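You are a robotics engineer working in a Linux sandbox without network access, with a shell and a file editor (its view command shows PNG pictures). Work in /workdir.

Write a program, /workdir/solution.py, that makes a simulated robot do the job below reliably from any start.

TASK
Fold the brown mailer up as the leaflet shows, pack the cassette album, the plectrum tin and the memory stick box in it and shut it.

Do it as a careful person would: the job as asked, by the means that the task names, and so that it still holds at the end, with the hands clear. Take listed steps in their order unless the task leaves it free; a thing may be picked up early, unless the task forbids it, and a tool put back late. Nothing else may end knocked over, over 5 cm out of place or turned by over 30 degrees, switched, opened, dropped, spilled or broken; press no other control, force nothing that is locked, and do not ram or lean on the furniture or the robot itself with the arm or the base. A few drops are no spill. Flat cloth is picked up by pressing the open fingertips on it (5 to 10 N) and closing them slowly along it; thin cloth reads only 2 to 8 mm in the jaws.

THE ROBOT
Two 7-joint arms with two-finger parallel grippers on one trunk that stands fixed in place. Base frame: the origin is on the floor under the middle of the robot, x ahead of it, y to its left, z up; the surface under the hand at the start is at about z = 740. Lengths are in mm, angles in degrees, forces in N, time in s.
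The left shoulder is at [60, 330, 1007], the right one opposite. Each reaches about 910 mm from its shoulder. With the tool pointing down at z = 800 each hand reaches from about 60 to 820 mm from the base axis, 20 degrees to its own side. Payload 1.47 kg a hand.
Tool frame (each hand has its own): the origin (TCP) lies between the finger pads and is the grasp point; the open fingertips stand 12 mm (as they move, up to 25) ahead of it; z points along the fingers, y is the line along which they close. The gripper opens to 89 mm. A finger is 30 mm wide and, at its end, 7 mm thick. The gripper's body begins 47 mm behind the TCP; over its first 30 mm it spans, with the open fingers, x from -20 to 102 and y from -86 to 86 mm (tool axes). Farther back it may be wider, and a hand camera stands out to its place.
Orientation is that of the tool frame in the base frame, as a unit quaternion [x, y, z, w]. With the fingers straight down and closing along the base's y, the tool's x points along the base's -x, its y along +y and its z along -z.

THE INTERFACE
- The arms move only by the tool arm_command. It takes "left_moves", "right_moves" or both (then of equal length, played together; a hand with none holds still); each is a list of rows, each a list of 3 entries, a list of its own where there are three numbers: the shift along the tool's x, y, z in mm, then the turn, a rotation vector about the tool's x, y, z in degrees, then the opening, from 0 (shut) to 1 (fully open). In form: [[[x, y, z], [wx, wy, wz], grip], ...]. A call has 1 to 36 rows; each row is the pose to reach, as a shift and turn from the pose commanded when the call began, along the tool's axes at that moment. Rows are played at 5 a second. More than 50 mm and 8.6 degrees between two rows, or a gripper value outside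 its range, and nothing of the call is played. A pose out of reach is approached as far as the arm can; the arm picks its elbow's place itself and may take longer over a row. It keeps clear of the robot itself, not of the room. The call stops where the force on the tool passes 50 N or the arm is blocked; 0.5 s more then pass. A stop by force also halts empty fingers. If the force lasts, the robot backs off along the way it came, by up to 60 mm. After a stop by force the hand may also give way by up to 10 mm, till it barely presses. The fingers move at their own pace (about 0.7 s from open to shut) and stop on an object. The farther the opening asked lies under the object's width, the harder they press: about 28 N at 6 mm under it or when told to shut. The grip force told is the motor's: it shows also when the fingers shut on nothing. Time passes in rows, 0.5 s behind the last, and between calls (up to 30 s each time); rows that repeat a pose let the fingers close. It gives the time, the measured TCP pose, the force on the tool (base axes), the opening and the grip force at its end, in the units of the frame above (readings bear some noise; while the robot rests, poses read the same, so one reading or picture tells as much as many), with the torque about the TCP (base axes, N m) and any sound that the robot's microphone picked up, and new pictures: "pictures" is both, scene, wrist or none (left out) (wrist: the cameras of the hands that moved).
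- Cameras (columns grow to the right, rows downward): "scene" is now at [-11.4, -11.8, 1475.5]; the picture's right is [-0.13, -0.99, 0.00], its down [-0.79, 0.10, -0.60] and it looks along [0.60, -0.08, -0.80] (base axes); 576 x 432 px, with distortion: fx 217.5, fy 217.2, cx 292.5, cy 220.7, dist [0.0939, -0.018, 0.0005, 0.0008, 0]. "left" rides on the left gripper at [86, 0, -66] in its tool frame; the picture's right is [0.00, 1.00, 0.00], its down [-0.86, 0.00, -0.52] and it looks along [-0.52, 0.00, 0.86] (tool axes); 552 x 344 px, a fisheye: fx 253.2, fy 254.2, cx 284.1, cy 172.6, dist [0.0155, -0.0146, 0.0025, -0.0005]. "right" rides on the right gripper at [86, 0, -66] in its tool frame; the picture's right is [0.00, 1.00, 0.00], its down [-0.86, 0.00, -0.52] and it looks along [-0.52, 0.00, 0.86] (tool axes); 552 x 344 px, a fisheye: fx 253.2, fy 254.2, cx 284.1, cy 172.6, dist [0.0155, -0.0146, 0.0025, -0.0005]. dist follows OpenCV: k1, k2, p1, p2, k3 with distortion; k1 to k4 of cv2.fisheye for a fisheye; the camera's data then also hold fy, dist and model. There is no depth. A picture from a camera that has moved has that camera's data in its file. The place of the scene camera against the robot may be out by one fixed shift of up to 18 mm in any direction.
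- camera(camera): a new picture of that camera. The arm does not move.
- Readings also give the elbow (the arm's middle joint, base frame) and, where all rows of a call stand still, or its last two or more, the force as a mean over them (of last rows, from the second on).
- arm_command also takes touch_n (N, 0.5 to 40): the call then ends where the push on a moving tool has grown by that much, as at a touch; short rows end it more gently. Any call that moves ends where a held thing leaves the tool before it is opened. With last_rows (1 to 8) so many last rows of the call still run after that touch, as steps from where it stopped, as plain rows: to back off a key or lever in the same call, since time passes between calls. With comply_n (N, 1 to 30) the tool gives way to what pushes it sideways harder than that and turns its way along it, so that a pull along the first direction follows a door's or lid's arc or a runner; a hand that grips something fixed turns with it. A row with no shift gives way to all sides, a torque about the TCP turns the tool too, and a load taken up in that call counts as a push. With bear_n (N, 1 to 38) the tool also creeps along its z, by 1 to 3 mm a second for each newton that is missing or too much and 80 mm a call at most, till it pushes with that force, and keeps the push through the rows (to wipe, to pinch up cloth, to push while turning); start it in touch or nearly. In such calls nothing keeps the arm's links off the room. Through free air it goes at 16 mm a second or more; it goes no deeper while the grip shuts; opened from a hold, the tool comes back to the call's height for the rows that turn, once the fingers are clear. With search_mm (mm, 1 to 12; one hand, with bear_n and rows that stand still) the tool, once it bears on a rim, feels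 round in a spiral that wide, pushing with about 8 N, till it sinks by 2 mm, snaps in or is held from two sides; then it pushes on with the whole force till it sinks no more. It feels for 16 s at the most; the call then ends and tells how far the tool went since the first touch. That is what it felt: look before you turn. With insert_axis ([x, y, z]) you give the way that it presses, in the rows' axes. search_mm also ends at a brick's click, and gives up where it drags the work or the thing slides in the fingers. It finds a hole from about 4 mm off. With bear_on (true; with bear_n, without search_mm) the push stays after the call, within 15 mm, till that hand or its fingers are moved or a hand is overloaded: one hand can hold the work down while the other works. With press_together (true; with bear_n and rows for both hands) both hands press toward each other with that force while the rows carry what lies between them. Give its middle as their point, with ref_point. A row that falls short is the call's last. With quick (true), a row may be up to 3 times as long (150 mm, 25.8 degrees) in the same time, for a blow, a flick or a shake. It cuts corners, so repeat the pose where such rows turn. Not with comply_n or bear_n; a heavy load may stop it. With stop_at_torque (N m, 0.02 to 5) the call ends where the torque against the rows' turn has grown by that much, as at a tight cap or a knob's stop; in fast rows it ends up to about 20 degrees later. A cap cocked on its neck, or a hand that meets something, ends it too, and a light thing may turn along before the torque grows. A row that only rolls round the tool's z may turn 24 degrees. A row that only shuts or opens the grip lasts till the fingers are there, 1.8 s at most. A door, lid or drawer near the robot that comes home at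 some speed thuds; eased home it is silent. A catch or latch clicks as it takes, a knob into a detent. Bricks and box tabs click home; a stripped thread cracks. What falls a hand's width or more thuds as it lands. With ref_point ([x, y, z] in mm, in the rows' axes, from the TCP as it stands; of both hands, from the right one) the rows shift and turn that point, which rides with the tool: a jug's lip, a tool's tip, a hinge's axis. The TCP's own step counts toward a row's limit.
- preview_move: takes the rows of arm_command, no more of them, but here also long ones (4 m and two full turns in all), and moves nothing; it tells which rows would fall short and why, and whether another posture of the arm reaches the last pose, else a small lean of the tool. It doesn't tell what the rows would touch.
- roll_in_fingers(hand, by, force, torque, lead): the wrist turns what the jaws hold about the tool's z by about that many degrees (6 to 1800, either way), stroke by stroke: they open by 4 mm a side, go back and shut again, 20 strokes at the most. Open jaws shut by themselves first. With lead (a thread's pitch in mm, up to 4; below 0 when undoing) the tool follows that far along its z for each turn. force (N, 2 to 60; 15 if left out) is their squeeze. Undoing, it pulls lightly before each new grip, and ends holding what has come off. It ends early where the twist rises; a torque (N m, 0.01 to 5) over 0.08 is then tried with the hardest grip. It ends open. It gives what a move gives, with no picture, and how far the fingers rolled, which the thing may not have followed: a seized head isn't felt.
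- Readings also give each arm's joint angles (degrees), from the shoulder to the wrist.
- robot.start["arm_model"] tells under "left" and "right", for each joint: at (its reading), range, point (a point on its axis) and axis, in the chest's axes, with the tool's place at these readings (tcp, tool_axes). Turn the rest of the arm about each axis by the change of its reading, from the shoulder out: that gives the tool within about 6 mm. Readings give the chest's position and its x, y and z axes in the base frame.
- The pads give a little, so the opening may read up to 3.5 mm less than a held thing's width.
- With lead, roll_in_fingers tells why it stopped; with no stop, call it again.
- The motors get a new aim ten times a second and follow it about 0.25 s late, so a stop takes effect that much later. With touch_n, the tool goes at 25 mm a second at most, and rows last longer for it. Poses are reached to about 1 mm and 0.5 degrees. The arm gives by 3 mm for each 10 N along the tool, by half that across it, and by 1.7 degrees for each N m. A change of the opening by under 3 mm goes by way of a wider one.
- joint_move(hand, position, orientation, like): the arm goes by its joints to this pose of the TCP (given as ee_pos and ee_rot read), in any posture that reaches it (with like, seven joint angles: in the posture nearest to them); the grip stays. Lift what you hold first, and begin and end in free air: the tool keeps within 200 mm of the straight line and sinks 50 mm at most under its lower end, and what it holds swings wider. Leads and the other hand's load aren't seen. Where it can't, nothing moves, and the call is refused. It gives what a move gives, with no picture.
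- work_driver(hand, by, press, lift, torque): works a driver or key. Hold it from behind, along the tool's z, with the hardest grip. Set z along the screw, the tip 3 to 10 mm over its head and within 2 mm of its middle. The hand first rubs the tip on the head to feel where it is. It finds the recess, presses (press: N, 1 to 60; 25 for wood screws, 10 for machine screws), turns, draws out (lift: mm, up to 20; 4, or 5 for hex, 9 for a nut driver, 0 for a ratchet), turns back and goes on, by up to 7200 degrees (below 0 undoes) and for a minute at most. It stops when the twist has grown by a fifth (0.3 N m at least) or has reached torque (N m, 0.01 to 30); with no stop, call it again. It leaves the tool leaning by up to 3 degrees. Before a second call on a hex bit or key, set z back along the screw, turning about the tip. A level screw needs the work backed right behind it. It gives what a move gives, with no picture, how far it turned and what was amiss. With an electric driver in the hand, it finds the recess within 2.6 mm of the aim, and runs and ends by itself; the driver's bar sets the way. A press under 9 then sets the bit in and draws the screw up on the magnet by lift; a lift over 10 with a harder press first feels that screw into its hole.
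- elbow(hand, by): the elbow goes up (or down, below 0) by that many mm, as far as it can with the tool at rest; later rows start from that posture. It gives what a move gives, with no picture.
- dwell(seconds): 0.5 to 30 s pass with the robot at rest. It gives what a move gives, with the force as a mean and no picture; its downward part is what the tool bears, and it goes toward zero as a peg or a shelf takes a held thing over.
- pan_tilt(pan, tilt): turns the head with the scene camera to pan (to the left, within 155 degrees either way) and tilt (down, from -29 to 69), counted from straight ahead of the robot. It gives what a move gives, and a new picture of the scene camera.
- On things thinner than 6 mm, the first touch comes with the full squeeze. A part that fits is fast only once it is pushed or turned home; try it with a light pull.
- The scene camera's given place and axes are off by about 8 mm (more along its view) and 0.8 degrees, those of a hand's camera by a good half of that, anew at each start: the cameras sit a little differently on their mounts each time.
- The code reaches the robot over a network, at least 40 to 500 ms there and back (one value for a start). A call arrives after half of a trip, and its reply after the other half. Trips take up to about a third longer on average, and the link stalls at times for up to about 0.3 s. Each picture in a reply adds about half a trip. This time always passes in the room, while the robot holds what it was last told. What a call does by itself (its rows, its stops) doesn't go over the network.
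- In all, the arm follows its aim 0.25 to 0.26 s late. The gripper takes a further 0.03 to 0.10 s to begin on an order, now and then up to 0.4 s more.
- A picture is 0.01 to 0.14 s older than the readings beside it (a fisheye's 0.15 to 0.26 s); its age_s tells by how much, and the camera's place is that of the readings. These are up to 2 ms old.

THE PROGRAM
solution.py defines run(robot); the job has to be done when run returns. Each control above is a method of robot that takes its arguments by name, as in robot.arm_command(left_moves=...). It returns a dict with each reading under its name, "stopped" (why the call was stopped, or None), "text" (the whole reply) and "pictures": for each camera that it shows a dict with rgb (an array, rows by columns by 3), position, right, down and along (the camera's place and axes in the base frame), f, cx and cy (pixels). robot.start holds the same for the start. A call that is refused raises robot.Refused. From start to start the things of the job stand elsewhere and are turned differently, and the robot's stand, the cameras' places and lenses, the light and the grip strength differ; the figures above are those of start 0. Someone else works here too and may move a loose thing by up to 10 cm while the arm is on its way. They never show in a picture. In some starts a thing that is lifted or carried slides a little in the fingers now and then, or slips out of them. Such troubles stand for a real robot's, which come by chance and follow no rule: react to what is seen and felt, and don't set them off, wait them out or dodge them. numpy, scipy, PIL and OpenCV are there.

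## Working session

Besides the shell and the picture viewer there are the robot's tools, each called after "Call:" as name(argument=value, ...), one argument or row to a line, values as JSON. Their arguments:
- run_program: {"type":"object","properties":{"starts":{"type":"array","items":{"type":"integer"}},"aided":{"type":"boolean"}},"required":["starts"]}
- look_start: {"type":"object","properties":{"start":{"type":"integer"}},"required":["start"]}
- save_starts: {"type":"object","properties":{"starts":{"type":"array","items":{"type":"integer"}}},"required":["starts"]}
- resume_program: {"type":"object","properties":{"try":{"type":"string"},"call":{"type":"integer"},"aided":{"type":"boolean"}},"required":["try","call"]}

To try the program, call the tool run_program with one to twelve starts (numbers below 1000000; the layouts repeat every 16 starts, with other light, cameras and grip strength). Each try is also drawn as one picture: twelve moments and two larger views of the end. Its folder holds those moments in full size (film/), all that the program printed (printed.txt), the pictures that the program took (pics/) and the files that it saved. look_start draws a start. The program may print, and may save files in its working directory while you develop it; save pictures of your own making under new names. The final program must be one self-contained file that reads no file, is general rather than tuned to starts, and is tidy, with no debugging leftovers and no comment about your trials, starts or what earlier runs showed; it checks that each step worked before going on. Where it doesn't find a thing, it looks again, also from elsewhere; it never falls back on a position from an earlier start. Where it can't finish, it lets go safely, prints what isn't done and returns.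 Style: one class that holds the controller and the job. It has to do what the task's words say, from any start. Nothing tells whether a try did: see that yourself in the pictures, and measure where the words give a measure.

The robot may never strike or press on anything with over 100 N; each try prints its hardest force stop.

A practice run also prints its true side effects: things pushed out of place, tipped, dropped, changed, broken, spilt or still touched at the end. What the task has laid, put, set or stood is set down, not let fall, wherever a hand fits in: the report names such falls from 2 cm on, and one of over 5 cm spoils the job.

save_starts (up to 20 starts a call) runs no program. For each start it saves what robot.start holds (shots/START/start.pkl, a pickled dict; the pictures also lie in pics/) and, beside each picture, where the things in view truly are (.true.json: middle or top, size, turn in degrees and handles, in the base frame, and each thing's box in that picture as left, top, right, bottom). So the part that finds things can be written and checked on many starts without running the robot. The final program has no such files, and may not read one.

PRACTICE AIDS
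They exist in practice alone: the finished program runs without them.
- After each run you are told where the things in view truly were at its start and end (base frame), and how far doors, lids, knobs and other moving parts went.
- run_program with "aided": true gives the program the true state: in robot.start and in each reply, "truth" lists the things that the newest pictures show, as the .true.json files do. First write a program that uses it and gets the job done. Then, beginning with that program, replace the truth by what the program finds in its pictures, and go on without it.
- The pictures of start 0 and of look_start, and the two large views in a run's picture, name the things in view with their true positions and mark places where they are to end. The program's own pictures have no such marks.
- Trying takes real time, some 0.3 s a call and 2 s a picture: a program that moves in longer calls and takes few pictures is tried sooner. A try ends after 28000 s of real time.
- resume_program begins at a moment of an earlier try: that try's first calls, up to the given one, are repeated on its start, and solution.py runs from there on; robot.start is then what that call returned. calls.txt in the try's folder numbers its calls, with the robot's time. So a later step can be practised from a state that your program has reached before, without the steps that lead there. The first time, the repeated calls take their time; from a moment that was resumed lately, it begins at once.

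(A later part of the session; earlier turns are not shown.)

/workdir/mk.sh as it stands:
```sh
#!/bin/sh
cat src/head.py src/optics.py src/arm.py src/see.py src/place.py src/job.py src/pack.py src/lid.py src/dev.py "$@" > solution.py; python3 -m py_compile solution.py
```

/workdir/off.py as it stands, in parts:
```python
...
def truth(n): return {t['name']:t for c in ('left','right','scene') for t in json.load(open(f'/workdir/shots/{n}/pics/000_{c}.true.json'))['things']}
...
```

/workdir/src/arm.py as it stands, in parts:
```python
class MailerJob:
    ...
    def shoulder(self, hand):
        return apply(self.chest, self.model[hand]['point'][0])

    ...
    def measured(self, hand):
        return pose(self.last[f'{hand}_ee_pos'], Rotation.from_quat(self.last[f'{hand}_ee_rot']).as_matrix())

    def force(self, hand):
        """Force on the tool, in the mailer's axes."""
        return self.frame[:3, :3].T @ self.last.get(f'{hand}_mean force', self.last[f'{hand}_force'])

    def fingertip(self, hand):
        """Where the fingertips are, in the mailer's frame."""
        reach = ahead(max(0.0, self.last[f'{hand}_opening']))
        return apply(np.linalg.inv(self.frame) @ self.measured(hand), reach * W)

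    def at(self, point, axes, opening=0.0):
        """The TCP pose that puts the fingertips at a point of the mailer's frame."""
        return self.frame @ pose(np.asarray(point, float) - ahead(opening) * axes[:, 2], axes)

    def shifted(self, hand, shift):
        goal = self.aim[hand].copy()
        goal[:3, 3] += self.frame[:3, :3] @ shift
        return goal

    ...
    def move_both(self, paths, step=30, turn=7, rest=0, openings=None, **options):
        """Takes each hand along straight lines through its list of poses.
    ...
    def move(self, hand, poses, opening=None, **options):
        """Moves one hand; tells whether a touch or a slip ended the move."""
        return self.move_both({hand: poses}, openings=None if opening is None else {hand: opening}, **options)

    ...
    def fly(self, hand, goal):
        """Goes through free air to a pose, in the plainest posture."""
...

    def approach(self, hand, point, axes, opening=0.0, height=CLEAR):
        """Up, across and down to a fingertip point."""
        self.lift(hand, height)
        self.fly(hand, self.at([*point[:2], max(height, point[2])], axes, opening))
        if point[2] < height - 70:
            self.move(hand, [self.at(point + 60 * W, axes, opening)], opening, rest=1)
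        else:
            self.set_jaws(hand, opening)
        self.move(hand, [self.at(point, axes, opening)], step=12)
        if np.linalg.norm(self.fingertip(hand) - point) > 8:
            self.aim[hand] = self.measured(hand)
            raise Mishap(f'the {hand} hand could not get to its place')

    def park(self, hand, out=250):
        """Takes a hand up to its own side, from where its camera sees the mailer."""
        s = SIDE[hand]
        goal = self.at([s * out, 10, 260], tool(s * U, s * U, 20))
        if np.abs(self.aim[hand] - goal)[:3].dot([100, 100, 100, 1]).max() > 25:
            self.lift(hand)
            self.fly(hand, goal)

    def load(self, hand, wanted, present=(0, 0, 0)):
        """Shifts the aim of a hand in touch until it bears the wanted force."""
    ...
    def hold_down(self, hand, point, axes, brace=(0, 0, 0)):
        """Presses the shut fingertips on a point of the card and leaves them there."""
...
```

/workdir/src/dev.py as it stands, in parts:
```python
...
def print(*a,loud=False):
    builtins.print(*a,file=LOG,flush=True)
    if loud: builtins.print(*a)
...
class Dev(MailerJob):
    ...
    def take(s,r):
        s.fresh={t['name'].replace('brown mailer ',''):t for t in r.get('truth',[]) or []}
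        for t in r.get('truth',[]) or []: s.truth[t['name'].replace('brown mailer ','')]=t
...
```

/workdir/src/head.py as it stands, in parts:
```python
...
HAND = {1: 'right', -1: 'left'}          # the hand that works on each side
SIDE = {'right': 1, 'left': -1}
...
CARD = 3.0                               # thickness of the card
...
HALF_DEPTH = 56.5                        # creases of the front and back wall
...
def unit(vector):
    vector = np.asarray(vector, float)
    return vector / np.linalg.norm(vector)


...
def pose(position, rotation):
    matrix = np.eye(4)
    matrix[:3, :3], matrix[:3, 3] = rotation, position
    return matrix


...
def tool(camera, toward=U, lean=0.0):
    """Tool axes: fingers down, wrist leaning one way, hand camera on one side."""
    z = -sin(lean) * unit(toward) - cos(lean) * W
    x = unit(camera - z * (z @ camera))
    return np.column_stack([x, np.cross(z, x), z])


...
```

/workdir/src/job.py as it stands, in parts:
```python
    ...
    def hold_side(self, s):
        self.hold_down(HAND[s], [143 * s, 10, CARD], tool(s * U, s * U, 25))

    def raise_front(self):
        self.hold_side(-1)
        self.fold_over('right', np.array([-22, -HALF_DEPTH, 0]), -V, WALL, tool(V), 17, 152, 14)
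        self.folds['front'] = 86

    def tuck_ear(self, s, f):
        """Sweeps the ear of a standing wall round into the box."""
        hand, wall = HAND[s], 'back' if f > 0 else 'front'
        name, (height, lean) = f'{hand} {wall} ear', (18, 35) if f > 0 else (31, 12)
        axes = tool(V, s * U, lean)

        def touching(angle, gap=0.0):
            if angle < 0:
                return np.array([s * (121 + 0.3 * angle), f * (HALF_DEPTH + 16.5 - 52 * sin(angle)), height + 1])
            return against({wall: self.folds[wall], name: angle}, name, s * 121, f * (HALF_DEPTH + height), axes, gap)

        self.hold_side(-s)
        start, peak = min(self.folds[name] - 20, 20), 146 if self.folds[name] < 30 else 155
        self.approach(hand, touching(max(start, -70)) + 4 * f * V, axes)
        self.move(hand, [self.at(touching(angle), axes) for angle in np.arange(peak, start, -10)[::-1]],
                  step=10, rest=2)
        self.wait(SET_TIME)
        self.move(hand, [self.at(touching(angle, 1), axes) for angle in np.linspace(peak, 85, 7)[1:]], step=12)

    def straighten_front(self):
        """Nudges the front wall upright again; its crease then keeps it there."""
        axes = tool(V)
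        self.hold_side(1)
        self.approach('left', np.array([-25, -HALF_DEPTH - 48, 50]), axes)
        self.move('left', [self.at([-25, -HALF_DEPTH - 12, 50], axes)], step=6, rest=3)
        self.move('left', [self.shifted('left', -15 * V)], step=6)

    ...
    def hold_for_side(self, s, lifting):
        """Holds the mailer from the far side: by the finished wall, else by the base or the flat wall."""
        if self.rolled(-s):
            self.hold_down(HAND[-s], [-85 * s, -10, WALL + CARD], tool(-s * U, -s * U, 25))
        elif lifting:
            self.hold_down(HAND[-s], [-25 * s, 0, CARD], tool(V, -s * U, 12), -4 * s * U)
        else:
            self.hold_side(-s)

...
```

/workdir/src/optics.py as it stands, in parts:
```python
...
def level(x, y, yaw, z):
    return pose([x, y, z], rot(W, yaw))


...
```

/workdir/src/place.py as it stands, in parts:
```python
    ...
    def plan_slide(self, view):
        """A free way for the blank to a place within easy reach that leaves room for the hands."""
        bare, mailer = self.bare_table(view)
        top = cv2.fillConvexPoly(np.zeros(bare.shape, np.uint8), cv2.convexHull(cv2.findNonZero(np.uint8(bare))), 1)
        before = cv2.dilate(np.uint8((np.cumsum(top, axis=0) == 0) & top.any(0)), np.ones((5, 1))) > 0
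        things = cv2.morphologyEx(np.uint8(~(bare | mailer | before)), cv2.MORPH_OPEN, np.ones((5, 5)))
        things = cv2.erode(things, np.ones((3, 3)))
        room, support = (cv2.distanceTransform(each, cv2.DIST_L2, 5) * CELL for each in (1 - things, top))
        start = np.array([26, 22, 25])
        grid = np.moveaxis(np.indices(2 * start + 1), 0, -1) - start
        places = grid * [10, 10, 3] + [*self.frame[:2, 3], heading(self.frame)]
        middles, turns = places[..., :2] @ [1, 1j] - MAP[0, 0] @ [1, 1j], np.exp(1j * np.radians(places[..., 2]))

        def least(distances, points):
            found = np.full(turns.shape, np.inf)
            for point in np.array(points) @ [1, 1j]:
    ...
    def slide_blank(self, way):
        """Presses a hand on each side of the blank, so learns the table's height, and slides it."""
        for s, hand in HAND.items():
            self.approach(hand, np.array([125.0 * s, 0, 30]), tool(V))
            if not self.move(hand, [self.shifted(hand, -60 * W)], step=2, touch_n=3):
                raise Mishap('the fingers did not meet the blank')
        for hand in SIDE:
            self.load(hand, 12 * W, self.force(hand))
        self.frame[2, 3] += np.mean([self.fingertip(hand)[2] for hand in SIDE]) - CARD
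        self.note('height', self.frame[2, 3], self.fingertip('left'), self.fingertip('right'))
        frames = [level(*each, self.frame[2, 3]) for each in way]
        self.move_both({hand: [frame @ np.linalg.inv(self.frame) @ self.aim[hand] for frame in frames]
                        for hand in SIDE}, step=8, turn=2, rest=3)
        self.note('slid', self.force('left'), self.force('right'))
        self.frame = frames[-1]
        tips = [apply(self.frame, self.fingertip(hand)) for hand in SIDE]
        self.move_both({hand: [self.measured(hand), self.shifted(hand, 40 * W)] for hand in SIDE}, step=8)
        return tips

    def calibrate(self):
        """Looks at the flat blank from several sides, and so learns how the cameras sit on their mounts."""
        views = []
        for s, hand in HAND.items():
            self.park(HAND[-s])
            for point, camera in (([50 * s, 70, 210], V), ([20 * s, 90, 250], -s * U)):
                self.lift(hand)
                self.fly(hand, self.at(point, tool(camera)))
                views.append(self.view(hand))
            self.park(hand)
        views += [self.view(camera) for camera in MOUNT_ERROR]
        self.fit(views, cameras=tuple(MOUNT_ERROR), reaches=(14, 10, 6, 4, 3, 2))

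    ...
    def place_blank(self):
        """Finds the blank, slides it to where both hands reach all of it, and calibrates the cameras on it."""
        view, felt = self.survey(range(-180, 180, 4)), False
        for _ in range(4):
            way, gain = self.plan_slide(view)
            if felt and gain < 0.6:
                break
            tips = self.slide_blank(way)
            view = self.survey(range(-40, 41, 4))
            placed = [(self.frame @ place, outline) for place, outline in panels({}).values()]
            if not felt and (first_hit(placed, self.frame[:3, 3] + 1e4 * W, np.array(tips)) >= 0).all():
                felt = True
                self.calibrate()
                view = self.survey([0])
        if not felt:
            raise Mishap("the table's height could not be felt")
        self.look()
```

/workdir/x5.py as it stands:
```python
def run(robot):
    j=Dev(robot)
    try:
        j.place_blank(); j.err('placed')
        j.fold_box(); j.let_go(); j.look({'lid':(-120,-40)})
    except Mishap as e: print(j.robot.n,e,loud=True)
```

View /workdir/v/a.png

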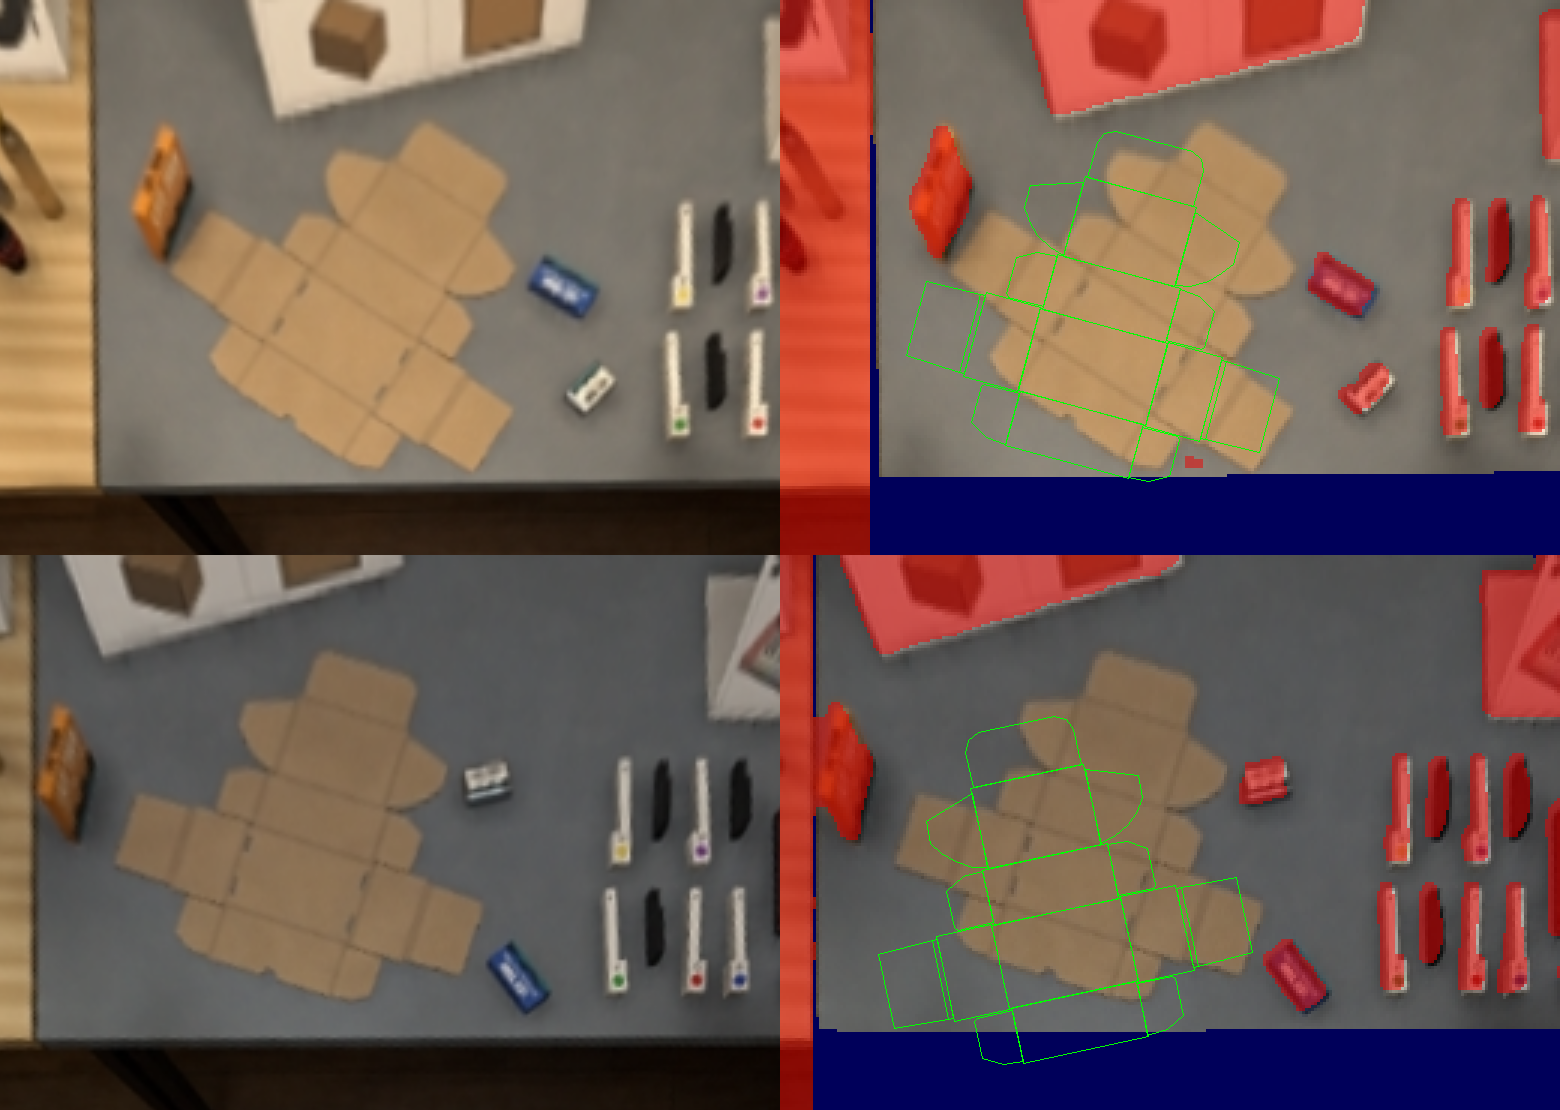

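```bash
cd /workdir; cat > x0.py <<'E'
def run(robot):
    j=Dev(robot); j.take(robot.camera(camera='scene'))
    def P():
        for c in ('scene','left','right'): j.take(robot.camera(camera=c))
        m=j.truth['brown mailer']; return np.r_[m['centre'][:2],m['yaw']]
    j.frame=level(*P(),740)
    for axes in (lambda s:tool(V),lambda s:tool(s*U,s*U,20)):
      for s, hand in HAND.items():
        j.approach(hand, np.array([140.0 * s, 0, 30]), axes(s)); j.move(hand, [j.shifted(hand, -60 * W)], step=2, touch_n=3)
      d=-1
      for F,step in ((12,8),(12,2),(24,2),(6,2),(12,20),(12,0.8)):
        for hand in SIDE: j.load(hand, F * W, j.force(hand))
        a=P(); t0=j.fingertip('right')
        j.move_both({h:[j.shifted(h,d*40*V)] for h in SIDE},step=step,rest=3); d=-d
        builtins.print(F,step,P()-a,j.fingertip('right')-t0,j.force('left'),j.force('right'))
      j.move_both({hand: [j.measured(hand), j.shifted(hand, 40 * W)] for hand in SIDE}, step=8); j.frame=level(*P(),740)
E
./mk.sh x0.py
```

```text
(no output)
```

Call:
run_program(
  starts=[15],
  aided=true,
)

```text
start 15: the program ran to its end; ended at 237 s after 152 calls; force stops 0; side effects: none; picture: runs/068_start15/film.png
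truly, at the start (base frame, mm): brown mailer middle [395.0, 49.0, 741.0], turned -95.0 degrees; cassette album middle [602.0, 230.0, 774.0], turned -5.0 degrees; brown mailer inside top [399.0, 49.0, 743.0], turned -95.0 degrees; plectrum tin middle [535.0, -210.0, 748.0], turned -44.0 degrees; memory stick box middle [308.0, -288.0, 748.0], turned 180.0 degrees; brown mailer right inner wall middle [378.0, -157.0, 741.0], turned to 0.0 degrees (shut 90.0, open 0.0); brown mailer right wall top middle [382.0, -117.0, 741.0], turned to 0.0 degrees (shut 90.0, open 0.0); brown mailer left outer wall middle [405.0, 175.0, 741.0], turned to -0.0 degrees (shut 90.0, open 0.0); brown mailer left wall top middle [408.0, 215.0, 741.0], turned to 0.0 degrees (shut 90.0, open 0.0); brown mailer left inner wall middle [412.0, 256.0, 741.0], turned to 0.0 degrees (shut 90.0, open 0.0); brown mailer left back ear middle [496.0, 152.0, 741.0], turned to 0.0 degrees (shut 90.0, open 0.0); brown mailer right outer wall middle [385.0, -77.0, 741.0], turned to -0.0 degrees (shut 90.0, open 0.0); brown mailer right back ear middle [479.0, -68.0, 741.0], turned to 0.0 degrees (shut 90.0, open 0.0); brown mailer left front ear middle [312.0, 166.0, 741.0], turned to -0.0 degrees (shut 90.0, open 0.0); brown mailer back wall middle [489.0, 42.0, 741.0], turned to -0.0 degrees (shut 90.0, open 0.0); yellow-dot piano key middle [490.0, -398.0, 748.0], turned -90.0 degrees
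truly, at the end (base frame, mm): brown mailer middle [430.0, 44.0, 742.0], turned -95.0 degrees; cassette album middle [602.0, 230.0, 774.0], turned -5.0 degrees; brown mailer inside top [434.0, 44.0, 743.0], turned -95.0 degrees; plectrum tin middle [535.0, -210.0, 748.0], turned -44.0 degrees; memory stick box middle [308.0, -288.0, 748.0], turned 180.0 degrees; brown mailer right wall top middle [416.0, -122.0, 742.0], turned to 0.7 degrees (shut 90.0, open 0.0); brown mailer left wall top middle [443.0, 211.0, 742.0], turned to 0.6 degrees (shut 90.0, open 0.0); brown mailer right outer wall middle [420.0, -81.0, 742.0], turned to -0.0 degrees (shut 90.0, open 0.0); brown mailer left outer wall middle [440.0, 170.0, 742.0], turned to -0.0 degrees (shut 90.0, open 0.0); brown mailer right inner wall middle [413.0, -162.0, 742.0], turned to -0.0 degrees (shut 90.0, open 0.0); brown mailer left inner wall middle [446.0, 251.0, 742.0], turned to -0.0 degrees (shut 90.0, open 0.0); brown mailer right front ear middle [329.0, -58.0, 742.0], turned to 0.0 degrees (shut 90.0, open 0.0); brown mailer left front ear middle [346.0, 162.0, 742.0], turned to 0.0 degrees (shut 90.0, open 0.0); brown mailer left back ear middle [531.0, 147.0, 742.0], turned to 0.1 degrees (shut 90.0, open 0.0); brown mailer right back ear middle [513.0, -73.0, 742.0], turned to 0.2 degrees (shut 90.0, open 0.0); brown mailer front wall middle [336.0, 52.0, 742.0], turned to 0.2 degrees (shut 90.0, open 0.0)
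truly, parts that move: brown mailer right inner wall turns from 90 (shut) to 0 (open) degrees: 0 at the start, 0 to 0 on the way, -0 at the end; brown mailer right wall top turns from 90 (shut) to 0 (open) degrees: 0 at the start, 0 to 1.1 on the way, 0.7 at the end; brown mailer left outer wall turns from 90 (shut) to 0 (open) degrees: -0 at the start, -0.1 to -0 on the way, -0 at the end; brown mailer left wall top turns from 90 (shut) to 0 (open) degrees: 0 at the start, 0 to 1 on the way, 0.6 at the end; brown mailer left inner wall turns from 90 (shut) to 0 (open) degrees: 0 at the start, 0 to 0 on the way, -0 at the end; brown mailer left back ear turns from 90 (shut) to 0 (open) degrees: 0 at the start, 0 to 0.1 on the way, 0.1 at the end; brown mailer right outer wall turns from 90 (shut) to 0 (open) degrees: -0 at the start, -0.1 to -0 on the way, -0 at the end; brown mailer right back ear turns from 90 (shut) to 0 (open) degrees: 0 at the start, 0 to 0.2 on the way, 0.2 at the end
12 8 [-26.   3.   1.] [  0.2 -36.7  -0.3] [-1.   5.  11.3] [ 0.6  3.8 11.2]
12 2 [34. -3. -1.] [ 1.  36.  -0.1] [-0.2 -5.9 14.7] [ 0.4 -5.3 13.5]
24 2 [-33.   2.   0.] [  0.9 -34.4   0.3] [-4.   8.8 22.5] [ 3.8  9.3 22. ]
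6 2 [36. -4.  1.] [ 1.  38.7 -0.2] [-0.2 -3.5  8.2] [-0.6 -2.8  7.2]
12 20 [-27.   3.  -1.] [ -0.8 -37.    0.1] [-0.5  3.4  8.8] [ 0.7  4.3 10.4]
12 0.8 [35. -3.  0.] [ 0.4 36.7  0.2] [-0.  -6.5 15.9] [-0.6 -6.6 14.7]
12 8 [-29.   3.   1.] [  1.1 -36.3   0.2] [-0.8  4.   9.7] [ 0.9  3.6 10.5]
12 2 [35. -4. -1.] [ 0.9 34.9 -0.5] [-0.4 -6.7 18.1] [-0.2 -6.7 15.1]
24 2 [-34.   4.   0.] [ -0.7 -34.8   0.1] [-0.2  8.3 20.1] [ 0.1  8.8 20.6]
6 2 [36. -4.  0.] [ 0.8 37.8 -0. ] [ 0.4 -3.   7.2] [ 0.5 -3.8  8. ]
12 20 [-27.   2.   0.] [ -0.4 -38.    0. ] [-0.8  3.3  9.3] [0.5 4.  9.8]
12 0.8 [35. -4.  0.] [ 1.1 36.1 -0.2] [ 0.4 -5.5 12.8] [-1.2 -6.4 15.1]
```

```bash
cd /workdir; python3 - <<'E'
s=open('src/place.py').read()
s=s.replace("for hand in SIDE}, step=8, turn=2, rest=3)","for hand in SIDE}, step=2, rest=3)")
s=s.replace("        things = cv2.erode(things, np.ones((3, 3)))\n","        labels = cv2.connectedComponents(things)[1]\n        things = cv2.erode(things * (np.bincount(labels.ravel())[labels] > 70), np.ones((3, 3)))\n")
s=s.replace("self.fly(hand, self.at(point, tool(camera)))","self.fly(hand, self.within_reach(hand, self.at(point, tool(camera))))")
s=s.replace("gain < 0.6","gain < 1").replace("self.load(hand, 12 * W, self.force(hand))","self.load(hand, 10 * W, self.force(hand))")
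open('src/place.py','w').write(s)
s=open('src/arm.py').read()
s=s.replace('''    def approach(self''','''    def within_reach(self, hand, goal):
        """A pose in free air, drawn toward the shoulder as far as the arm's length asks."""
        wrist = goal[:3, 3] - 240 * goal[:3, 2] - self.shoulder(hand)
        excess = np.hypot(*wrist[:2]) - np.sqrt(660 ** 2 - wrist[2] ** 2)
        return pose(goal[:3, 3] - max(0, excess) * unit(wrist * [1, 1, 0]), goal[:3, :3])

    def approach(self''',1)
s=s.replace("goal = self.at([s * out, 10, 260], tool(s * U, s * U, 20))","goal = self.within_reach(hand, self.at([s * out, 10, 260], tool(s * U, s * U, 20)))")
open('src/arm.py','w').write(s)
s=open('src/job.py').read()
s=s.replace('''        self.hold_down(HAND[s], [143 * s, 10, CARD], tool(s * U, s * U, 25))
''','''        self.hold_down(HAND[s], [125 * s, 5, CARD], tool(s * U, s * U, 25))

    def hold_base(self, s):
        self.hold_down(HAND[s], [25 * s, -5, CARD], tool(V, s * U - 0.4 * V, 13), 2 * s * U)
''')
s=s.replace("np.array([-22, -HALF_DEPTH, 0])","np.array([-30, -HALF_DEPTH, 0])")
s=s.replace("        self.hold_side(-s)\n        start","        self.hold_base(-s)\n        start")
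s=s.replace('''        axes = tool(V)
        self.hold_side(1)
        self.approach('left', np.array([-25, -HALF_DEPTH - 48, 50]), axes)
        self.move('left', [self.at([-25, -HALF_DEPTH - 12, 50], axes)], step=6, rest=3)''','''        axes = tool(V, -U, 10)
        self.hold_base(1)
        self.approach('left', np.array([-65, -HALF_DEPTH - 48, 50]), axes)
        self.move('left', [self.at([-65, -HALF_DEPTH - 12, 50], axes)], step=6, rest=3)''')
s=s.replace("        self.hold_side(1)\n        self.swing_back","        self.hold_base(1)\n        self.swing_back")
s=s.replace("self.hold_down(HAND[-s], [-25 * s, 0, CARD], tool(V, -s * U, 12), -4 * s * U)","self.hold_base(-s)")
open('src/job.py','w').write(s)
E
./mk.sh x5.py
```

```text
(no output)
```

Call:
run_program(
  starts=[7,12],
  aided=true,
)

```text
start 7: the program ran to its end; ended at 706 s after 318 calls; force stops 1, the hardest at 50 N; side effects: none; picture: runs/069_start7/film.png
truly, at the start (base frame, mm): brown mailer middle [555.0, 129.0, 741.0], turned -108.0 degrees; cassette album middle [668.0, 421.0, 774.0], turned -12.0 degrees; brown mailer inside top [559.0, 127.0, 743.0], turned -108.0 degrees; plectrum tin middle [683.0, -122.0, 748.0], turned -76.0 degrees; memory stick box middle [424.0, -164.0, 748.0], turned 37.0 degrees; brown mailer right inner wall middle [491.0, -68.0, 741.0], turned to 0.0 degrees (shut 90.0, open 0.0); brown mailer right wall top middle [504.0, -30.0, 741.0], turned to 0.0 degrees (shut 90.0, open 0.0); brown mailer right outer wall middle [516.0, 9.0, 741.0], turned to -0.0 degrees (shut 90.0, open 0.0); green-dot piano key middle [469.0, -291.0, 748.0], turned -88.0 degrees; brown mailer right front ear middle [433.0, 52.0, 741.0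], turned to -0.0 degrees (shut 90.0, open 0.0); brown mailer right back ear middle [609.0, -5.0, 741.0], turned to 0.0 degrees (shut 90.0, open 0.0); black piano key middle [490.0, -342.0, 753.0], turned -89.0 degrees; brown mailer front wall middle [466.0, 158.0, 741.0], turned to -0.0 degrees (shut 90.0, open 0.0); brown mailer left front ear middle [502.0, 262.0, 741.0], turned to -0.0 degrees (shut 90.0, open 0.0); yellow-dot piano key middle [639.0, -298.0, 748.0], turned -90.0 degrees; brown mailer right lid wing middle [700.0, -29.0, 741.0], turned to 0.0 degrees (shut 90.0, open 0.0)
truly, at the end (base frame, mm): brown mailer middle [499.0, 136.0, 742.0], turned -29.0 degrees; cassette album middle [668.0, 421.0, 774.0], turned -12.0 degrees; brown mailer inside top [500.0, 139.0, 743.0], turned -29.0 degrees; plectrum tin middle [683.0, -122.0, 748.0], turned -76.0 degrees; memory stick box middle [424.0, -164.0, 748.0], turned 37.0 degrees; brown mailer right front ear middle [555.0, 56.0, 783.0], turned to 82.9 degrees (shut 90.0, open 0.0); brown mailer left lid wing middle [492.0, 283.0, 839.0], turned to 88.5 degrees (shut 90.0, open 0.0); brown mailer left inner wall middle [318.0, 237.0, 742.0], turned to -0.1 degrees (shut 90.0, open 0.0); brown mailer left wall top middle [353.0, 217.0, 742.0], turned to 0.6 degrees (shut 90.0, open 0.0); brown mailer front wall middle [466.0, 78.0, 777.0], turned to 75.3 degrees (shut 90.0, open 0.0); brown mailer left front ear middle [369.0, 129.0, 775.0], turned to -9.2 degrees (shut 90.0, open 0.0); brown mailer left back ear middle [444.0, 254.0, 775.0], turned to -33.3 degrees (shut 90.0, open 0.0); brown mailer left outer wall middle [389.0, 197.0, 742.0], turned to 0.0 degrees (shut 90.0, open 0.0); brown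 mailer right wall top middle [644.0, 54.0, 742.0], turned to 0.7 degrees (shut 90.0, open 0.0); brown mailer right outer wall middle [608.0, 74.0, 741.0], turned to 0.0 degrees (shut 90.0, open 0.0); brown mailer right inner wall middle [679.0, 34.0, 742.0], turned to 0.1 degrees (shut 90.0, open 0.0)
truly, parts that move: brown mailer right inner wall turns from 90 (shut) to 0 (open) degrees: 0 at the start, -0.1 to 0.1 on the way, 0.1 at the end; brown mailer right wall top turns from 90 (shut) to 0 (open) degrees: 0 at the start, 0 to 2.3 on the way, 0.7 at the end; brown mailer right outer wall turns from 90 (shut) to 0 (open) degrees: -0 at the start, -2.5 to 0.1 on the way, 0 at the end; brown mailer right front ear turns from 90 (shut) to 0 (open) degrees: -0 at the start, -22.5 to 143 on the way, 82.9 at the end; brown mailer right back ear turns from 90 (shut) to 0 (open) degrees: 0 at the start, -65.8 to 0.2 on the way, -33 at the end; brown mailer front wall turns from 90 (shut) to 0 (open) degrees: -0 at the start, -0 to 146.3 on the way, 75.3 at the end; brown mailer left front ear turns from 90 (shut) to 0 (open) degrees: -0 at the start, -22.5 to -0 on the way, -9.2 at the end; brown mailer right lid wing turns from 90 (shut) to 0 (open) degrees: 0 at the start, 0 to 152.8 on the way, 89.5 at the end
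318 turning the right back ear in did not work

start 12: the program ran to its end; ended at 610 s after 264 calls; force stops 1, the hardest at 50 N; side effects: none; picture: runs/069_start12/film.png
truly, at the start (base frame, mm): brown mailer middle [332.0, 104.0, 741.0], turned -117.0 degrees; cassette album middle [564.0, 294.0, 774.0], turned -25.0 degrees; brown mailer inside top [336.0, 102.0, 743.0], turned -117.0 degrees; plectrum tin middle [643.0, -117.0, 748.0], turned -170.0 degrees; memory stick box middle [540.0, -175.0, 748.0], turned 179.0 degrees; yellow-dot piano key middle [489.0, -348.0, 748.0], turned -90.0 degrees; black piano key middle [510.0, -403.0, 753.0], turned -92.0 degrees; purple-dot piano key middle [489.0, -451.0, 748.0], turned -88.0 degrees; black piano key middle [510.0, -507.0, 753.0], turned -91.0 degrees; black piano key middle [340.0, -392.0, 753.0], turned -89.0 degrees; brown mailer left inner wall middle [425.0, 289.0, 741.0], turned to 0.0 degrees (shut 90.0, open 0.0); brown mailer left wall top middle [407.0, 253.0, 741.0], turned to 0.0 degrees (shut 90.0, open 0.0); green-dot piano key middle [319.0, -341.0, 748.0], turned -88.0 degrees; brown mailer left outer wall middle [389.0, 216.0, 741.0], turned to -0.0 degrees (shut 90.0, open 0.0); brown mailer left back ear middle [464.0, 161.0, 741.0], turned to 0.0 degrees (shut 90.0, open 0.0); red-dot piano key middle [319.0, -447.0, 748.0], turned -92.0 degrees
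truly, at the end (base frame, mm): brown mailer middle [415.0, 117.0, 741.0], turned -33.0 degrees; cassette album middle [579.0, 326.0, 748.0], turned -25.0 degrees; brown mailer inside top [417.0, 120.0, 743.0], turned -33.0 degrees; plectrum tin middle [643.0, -117.0, 748.0], turned -170.0 degrees; memory stick box middle [561.0, -174.0, 748.0], turned 163.0 degrees; brown mailer left lid wing middle [419.0, 265.0, 838.0], turned to 89.4 degrees (shut 90.0, open 0.0); brown mailer left back ear middle [369.0, 239.0, 775.0], turned to -35.3 degrees (shut 90.0, open 0.0); brown mailer right front ear middle [476.0, 9.0, 778.0], turned to 1.6 degrees (shut 90.0, open 0.0); brown mailer left inner wall middle [241.0, 230.0, 742.0], turned to -0.1 degrees (shut 90.0, open 0.0); brown mailer left wall top middle [275.0, 208.0, 742.0], turned to 0.7 degrees (shut 90.0, open 0.0); brown mailer right inner wall middle [588.0, 4.0, 742.0], turned to -0.1 degrees (shut 90.0, open 0.0); brown mailer left front ear middle [288.0, 124.0, 777.0], turned to -12.1 degrees (shut 90.0, open 0.0); brown mailer left outer wall middle [309.0, 186.0, 742.0], turned to 0.0 degrees (shut 90.0, open 0.0); brown mailer right wall top middle [554.0, 26.0, 742.0], turned to 0.9 degrees (shut 90.0, open 0.0); brown mailer lid middle [483.0, 221.0, 810.0], turned to -86.1 degrees (shut 90.0, open 0.0); brown mailer right outer wall middle [520.0, 48.0, 742.0], turned to 0.0 degrees (shut 90.0, open 0.0)
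truly, parts that move: brown mailer left inner wall turns from 90 (shut) to 0 (open) degrees: 0 at the start, -0.1 to 0 on the way, -0.1 at the end; brown mailer left wall top turns from 90 (shut) to 0 (open) degrees: 0 at the start, 0 to 1.3 on the way, 0.7 at the end; brown mailer left outer wall turns from 90 (shut) to 0 (open) degrees: -0 at the start, -0.1 to 1.5 on the way, 0 at the end; brown mailer left back ear turns from 90 (shut) to 0 (open) degrees: 0 at the start, -67 to 0.2 on the way, -35.3 at the end; brown mailer right outer wall turns from 90 (shut) to 0 (open) degrees: -0 at the start, -2.5 to 0.1 on the way, 0 at the end; brown mailer right wall top turns from 90 (shut) to 0 (open) degrees: 0 at the start, 0 to 2.5 on the way, 0.9 at the end; brown mailer right inner wall turns from 90 (shut) to 0 (open) degrees: 0 at the start, -0.1 to 0 on the way, -0.1 at the end; brown mailer right front ear turns from 90 (shut) to 0 (open) degrees: -0 at the start, -27.1 to 13 on the way, 1.6 at the end
264 turning the right front ear in did not work
```

```bash
cd /workdir; for d in $(ls -d runs/* | tail -n 2); do echo $d; grep -v -e ' top ' -e ' pry ' -e slid -e height $d/log.txt | cut -c1-150; done
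```

```text
runs/069_start12
3 place [ 328.   107.4 -116.6] [368.   37.4 -83.6] 3.7 12
41 place [370.7  51.7 -91.5] [380.7  61.7 -79.5] 3.2 5
46 placed t=110 err [-0.1 -0.3 -0.5]
66 peak [-0.1 -0.1  0.8] [ 40.8 194.4  18.6]
71 LOOK t=174 q=0.35 [371.   51.3 -91. ] err [-0.   0.3 -0. ]  rw=91(96)
98 peak [-0.2 -0.4  0.8] [-39.9 192.6  17.8]
103 LOOK t=250 q=0.37 [371.9  50.5 -91.4] err [ 0.9 -1.5 -0.4]  lw=96(97)
128 LOOK t=303 q=0.37 [371.4  51.7 -91.2] err [-0.6  0.7 -0.2]  f=13(15)
150 peak [-2.2  1.5  7.1] [-77.6   8.7  41.9]
158 LOOK t=369 q=0.31 [370.5  50.5 -91.1] err [-0.5 -0.5 -0.1]  b=80(81) l=-90(-89) fp=4 rbe=-38(-36) lbe=-37
182 peak [-0.9 -0.4 11. ] [-30.5 -23.   32.8]
187 LOOK t=438 q=0.39 [371.5  51.4 -90.6] err [-0.5  0.4  0.4]  f=89(88) rfe=-12 lfe=-12(-12)
210 LOOK t=489 q=0.26 [389.1  64.9 -75.4] err [ 0.1  1.9 -0.4]  f=107(107) rfe=3(2)
224 LOOK t=519 q=0.20 [389.   64.9 -75.5] err [-0.   1.9 -0.5]  
234 LOOK t=543 q=0.26 [407.2  92.2 -55. ] err [ 0.2  1.2 -0. ]  f=98(99) rfe=2(2)
249 LOOK t=579 q=0.20 [405.9  91.2 -55. ] err [-0.1  1.2  0. ]  
turning the right front ear in: an arm was stopped: stopped in row 4 (left hand): the force on the tool passed its limit at 50 N (the readings are fro
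264 LOOK t=609 q=0.39 [415.3 117.2 -33. ] err [ 0.3  0.2 -0. ]  f=88 rfe=1(2)
264 turning the right front ear in did not work
runs/069_start7
3 place [ 558.9  119.6 -108. ] [468.9 139.6 -78. ] 5.1 11
40 place [498.3 144.2 -91.3] [478.3  84.2 -70.3] 4.8 8
60 place [488.6  97.2 -77.3] [478.6  77.2 -71.3] 4.3 3
78 place [483.4  82.7 -73.5] [473.4  92.7 -70.5] 4.6 2
83 placed t=194 err [ 0.  -0.2  0.5]
105 peak [ 7.2 -1.1 10.1] [ 43.  195.8  30.1]
110 LOOK t=256 q=0.33 [482.5  82.1 -73.2] err [-0.5  0.1 -0.2]  rw=88(90)
138 peak [ 0.2 -0.2  1.1] [-40.7 193.5  17.3]
143 LOOK t=331 q=0.33 [483.1  83.5 -74.1] err [ 0.1 -0.5 -0.1]  lw=94(97)
168 LOOK t=381 q=0.35 [482.   83.4 -74.1] err [-1.  -0.6 -0.1]  f=15(14)
190 peak [-4.1 -0.6  8.4] [-77.3   7.4  41.8]
197 LOOK t=441 q=0.29 [482.   84.  -74.2] err [-1.   0.  -0.2]  b=80(80) l=-88(-87) fp=5 rbe=-36(-35) lbe=-37
220 peak [-0.7 -0.8 10.5] [-29.5 -21.8  32.6]
225 LOOK t=502 q=0.39 [488.4  85.1 -72.4] err [0.4 0.1 0.6]  f=88(87) rfe=-10 lfe=-9(-9)
249 LOOK t=551 q=0.25 [498.7 102.4 -56.8] err [-0.3  0.4  0.2]  f=108(108) rfe=2(1)
turning the right front ear in: an arm was stopped: stopped in row 18 (left hand): the force on the tool passed its limit at 50 N (the readings are fr
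262 LOOK t=576 q=0.38 [497.9 132.8 -30.9] err [-0.1 -0.2  0.1]  f=87 rfe=14(15)
271 LOOK t=608 q=0.16 [497.3 133.2 -31. ] err [-0.7  0.2 -0. ]  
281 LOOK t=631 q=0.13 [496.9 135.2 -28.8] err [-2.1  0.2  0.2]  f=74(75) rfe=80(83)
turning the right back ear in: a place is out of the reach of the right arm
288 LOOK t=647 q=0.37 [498. 136. -29.] err [-0.  1. -0.]  b=83 rbe=-33
296 LOOK t=666 q=0.15 [498.1 135.5 -29. ] err [-0.9  0.5 -0. ]  
turning the right back ear in: a place is out of the reach of the right arm
303 LOOK t=676 q=0.37 [497.8 136.  -29. ] err [-0.2  1.  -0. ]  b=83 rbe=-33
311 LOOK t=695 q=0.14 [497.9 135.1 -29. ] err [-1.1  0.1  0. ]  
turning the right back ear in: a place is out of the reach of the right arm
318 LOOK t=705 q=0.37 [498.  136.2 -29.1] err [-1.   0.2 -0.1]  b=82 rbe=-33
318 turning the right back ear in did not work
```

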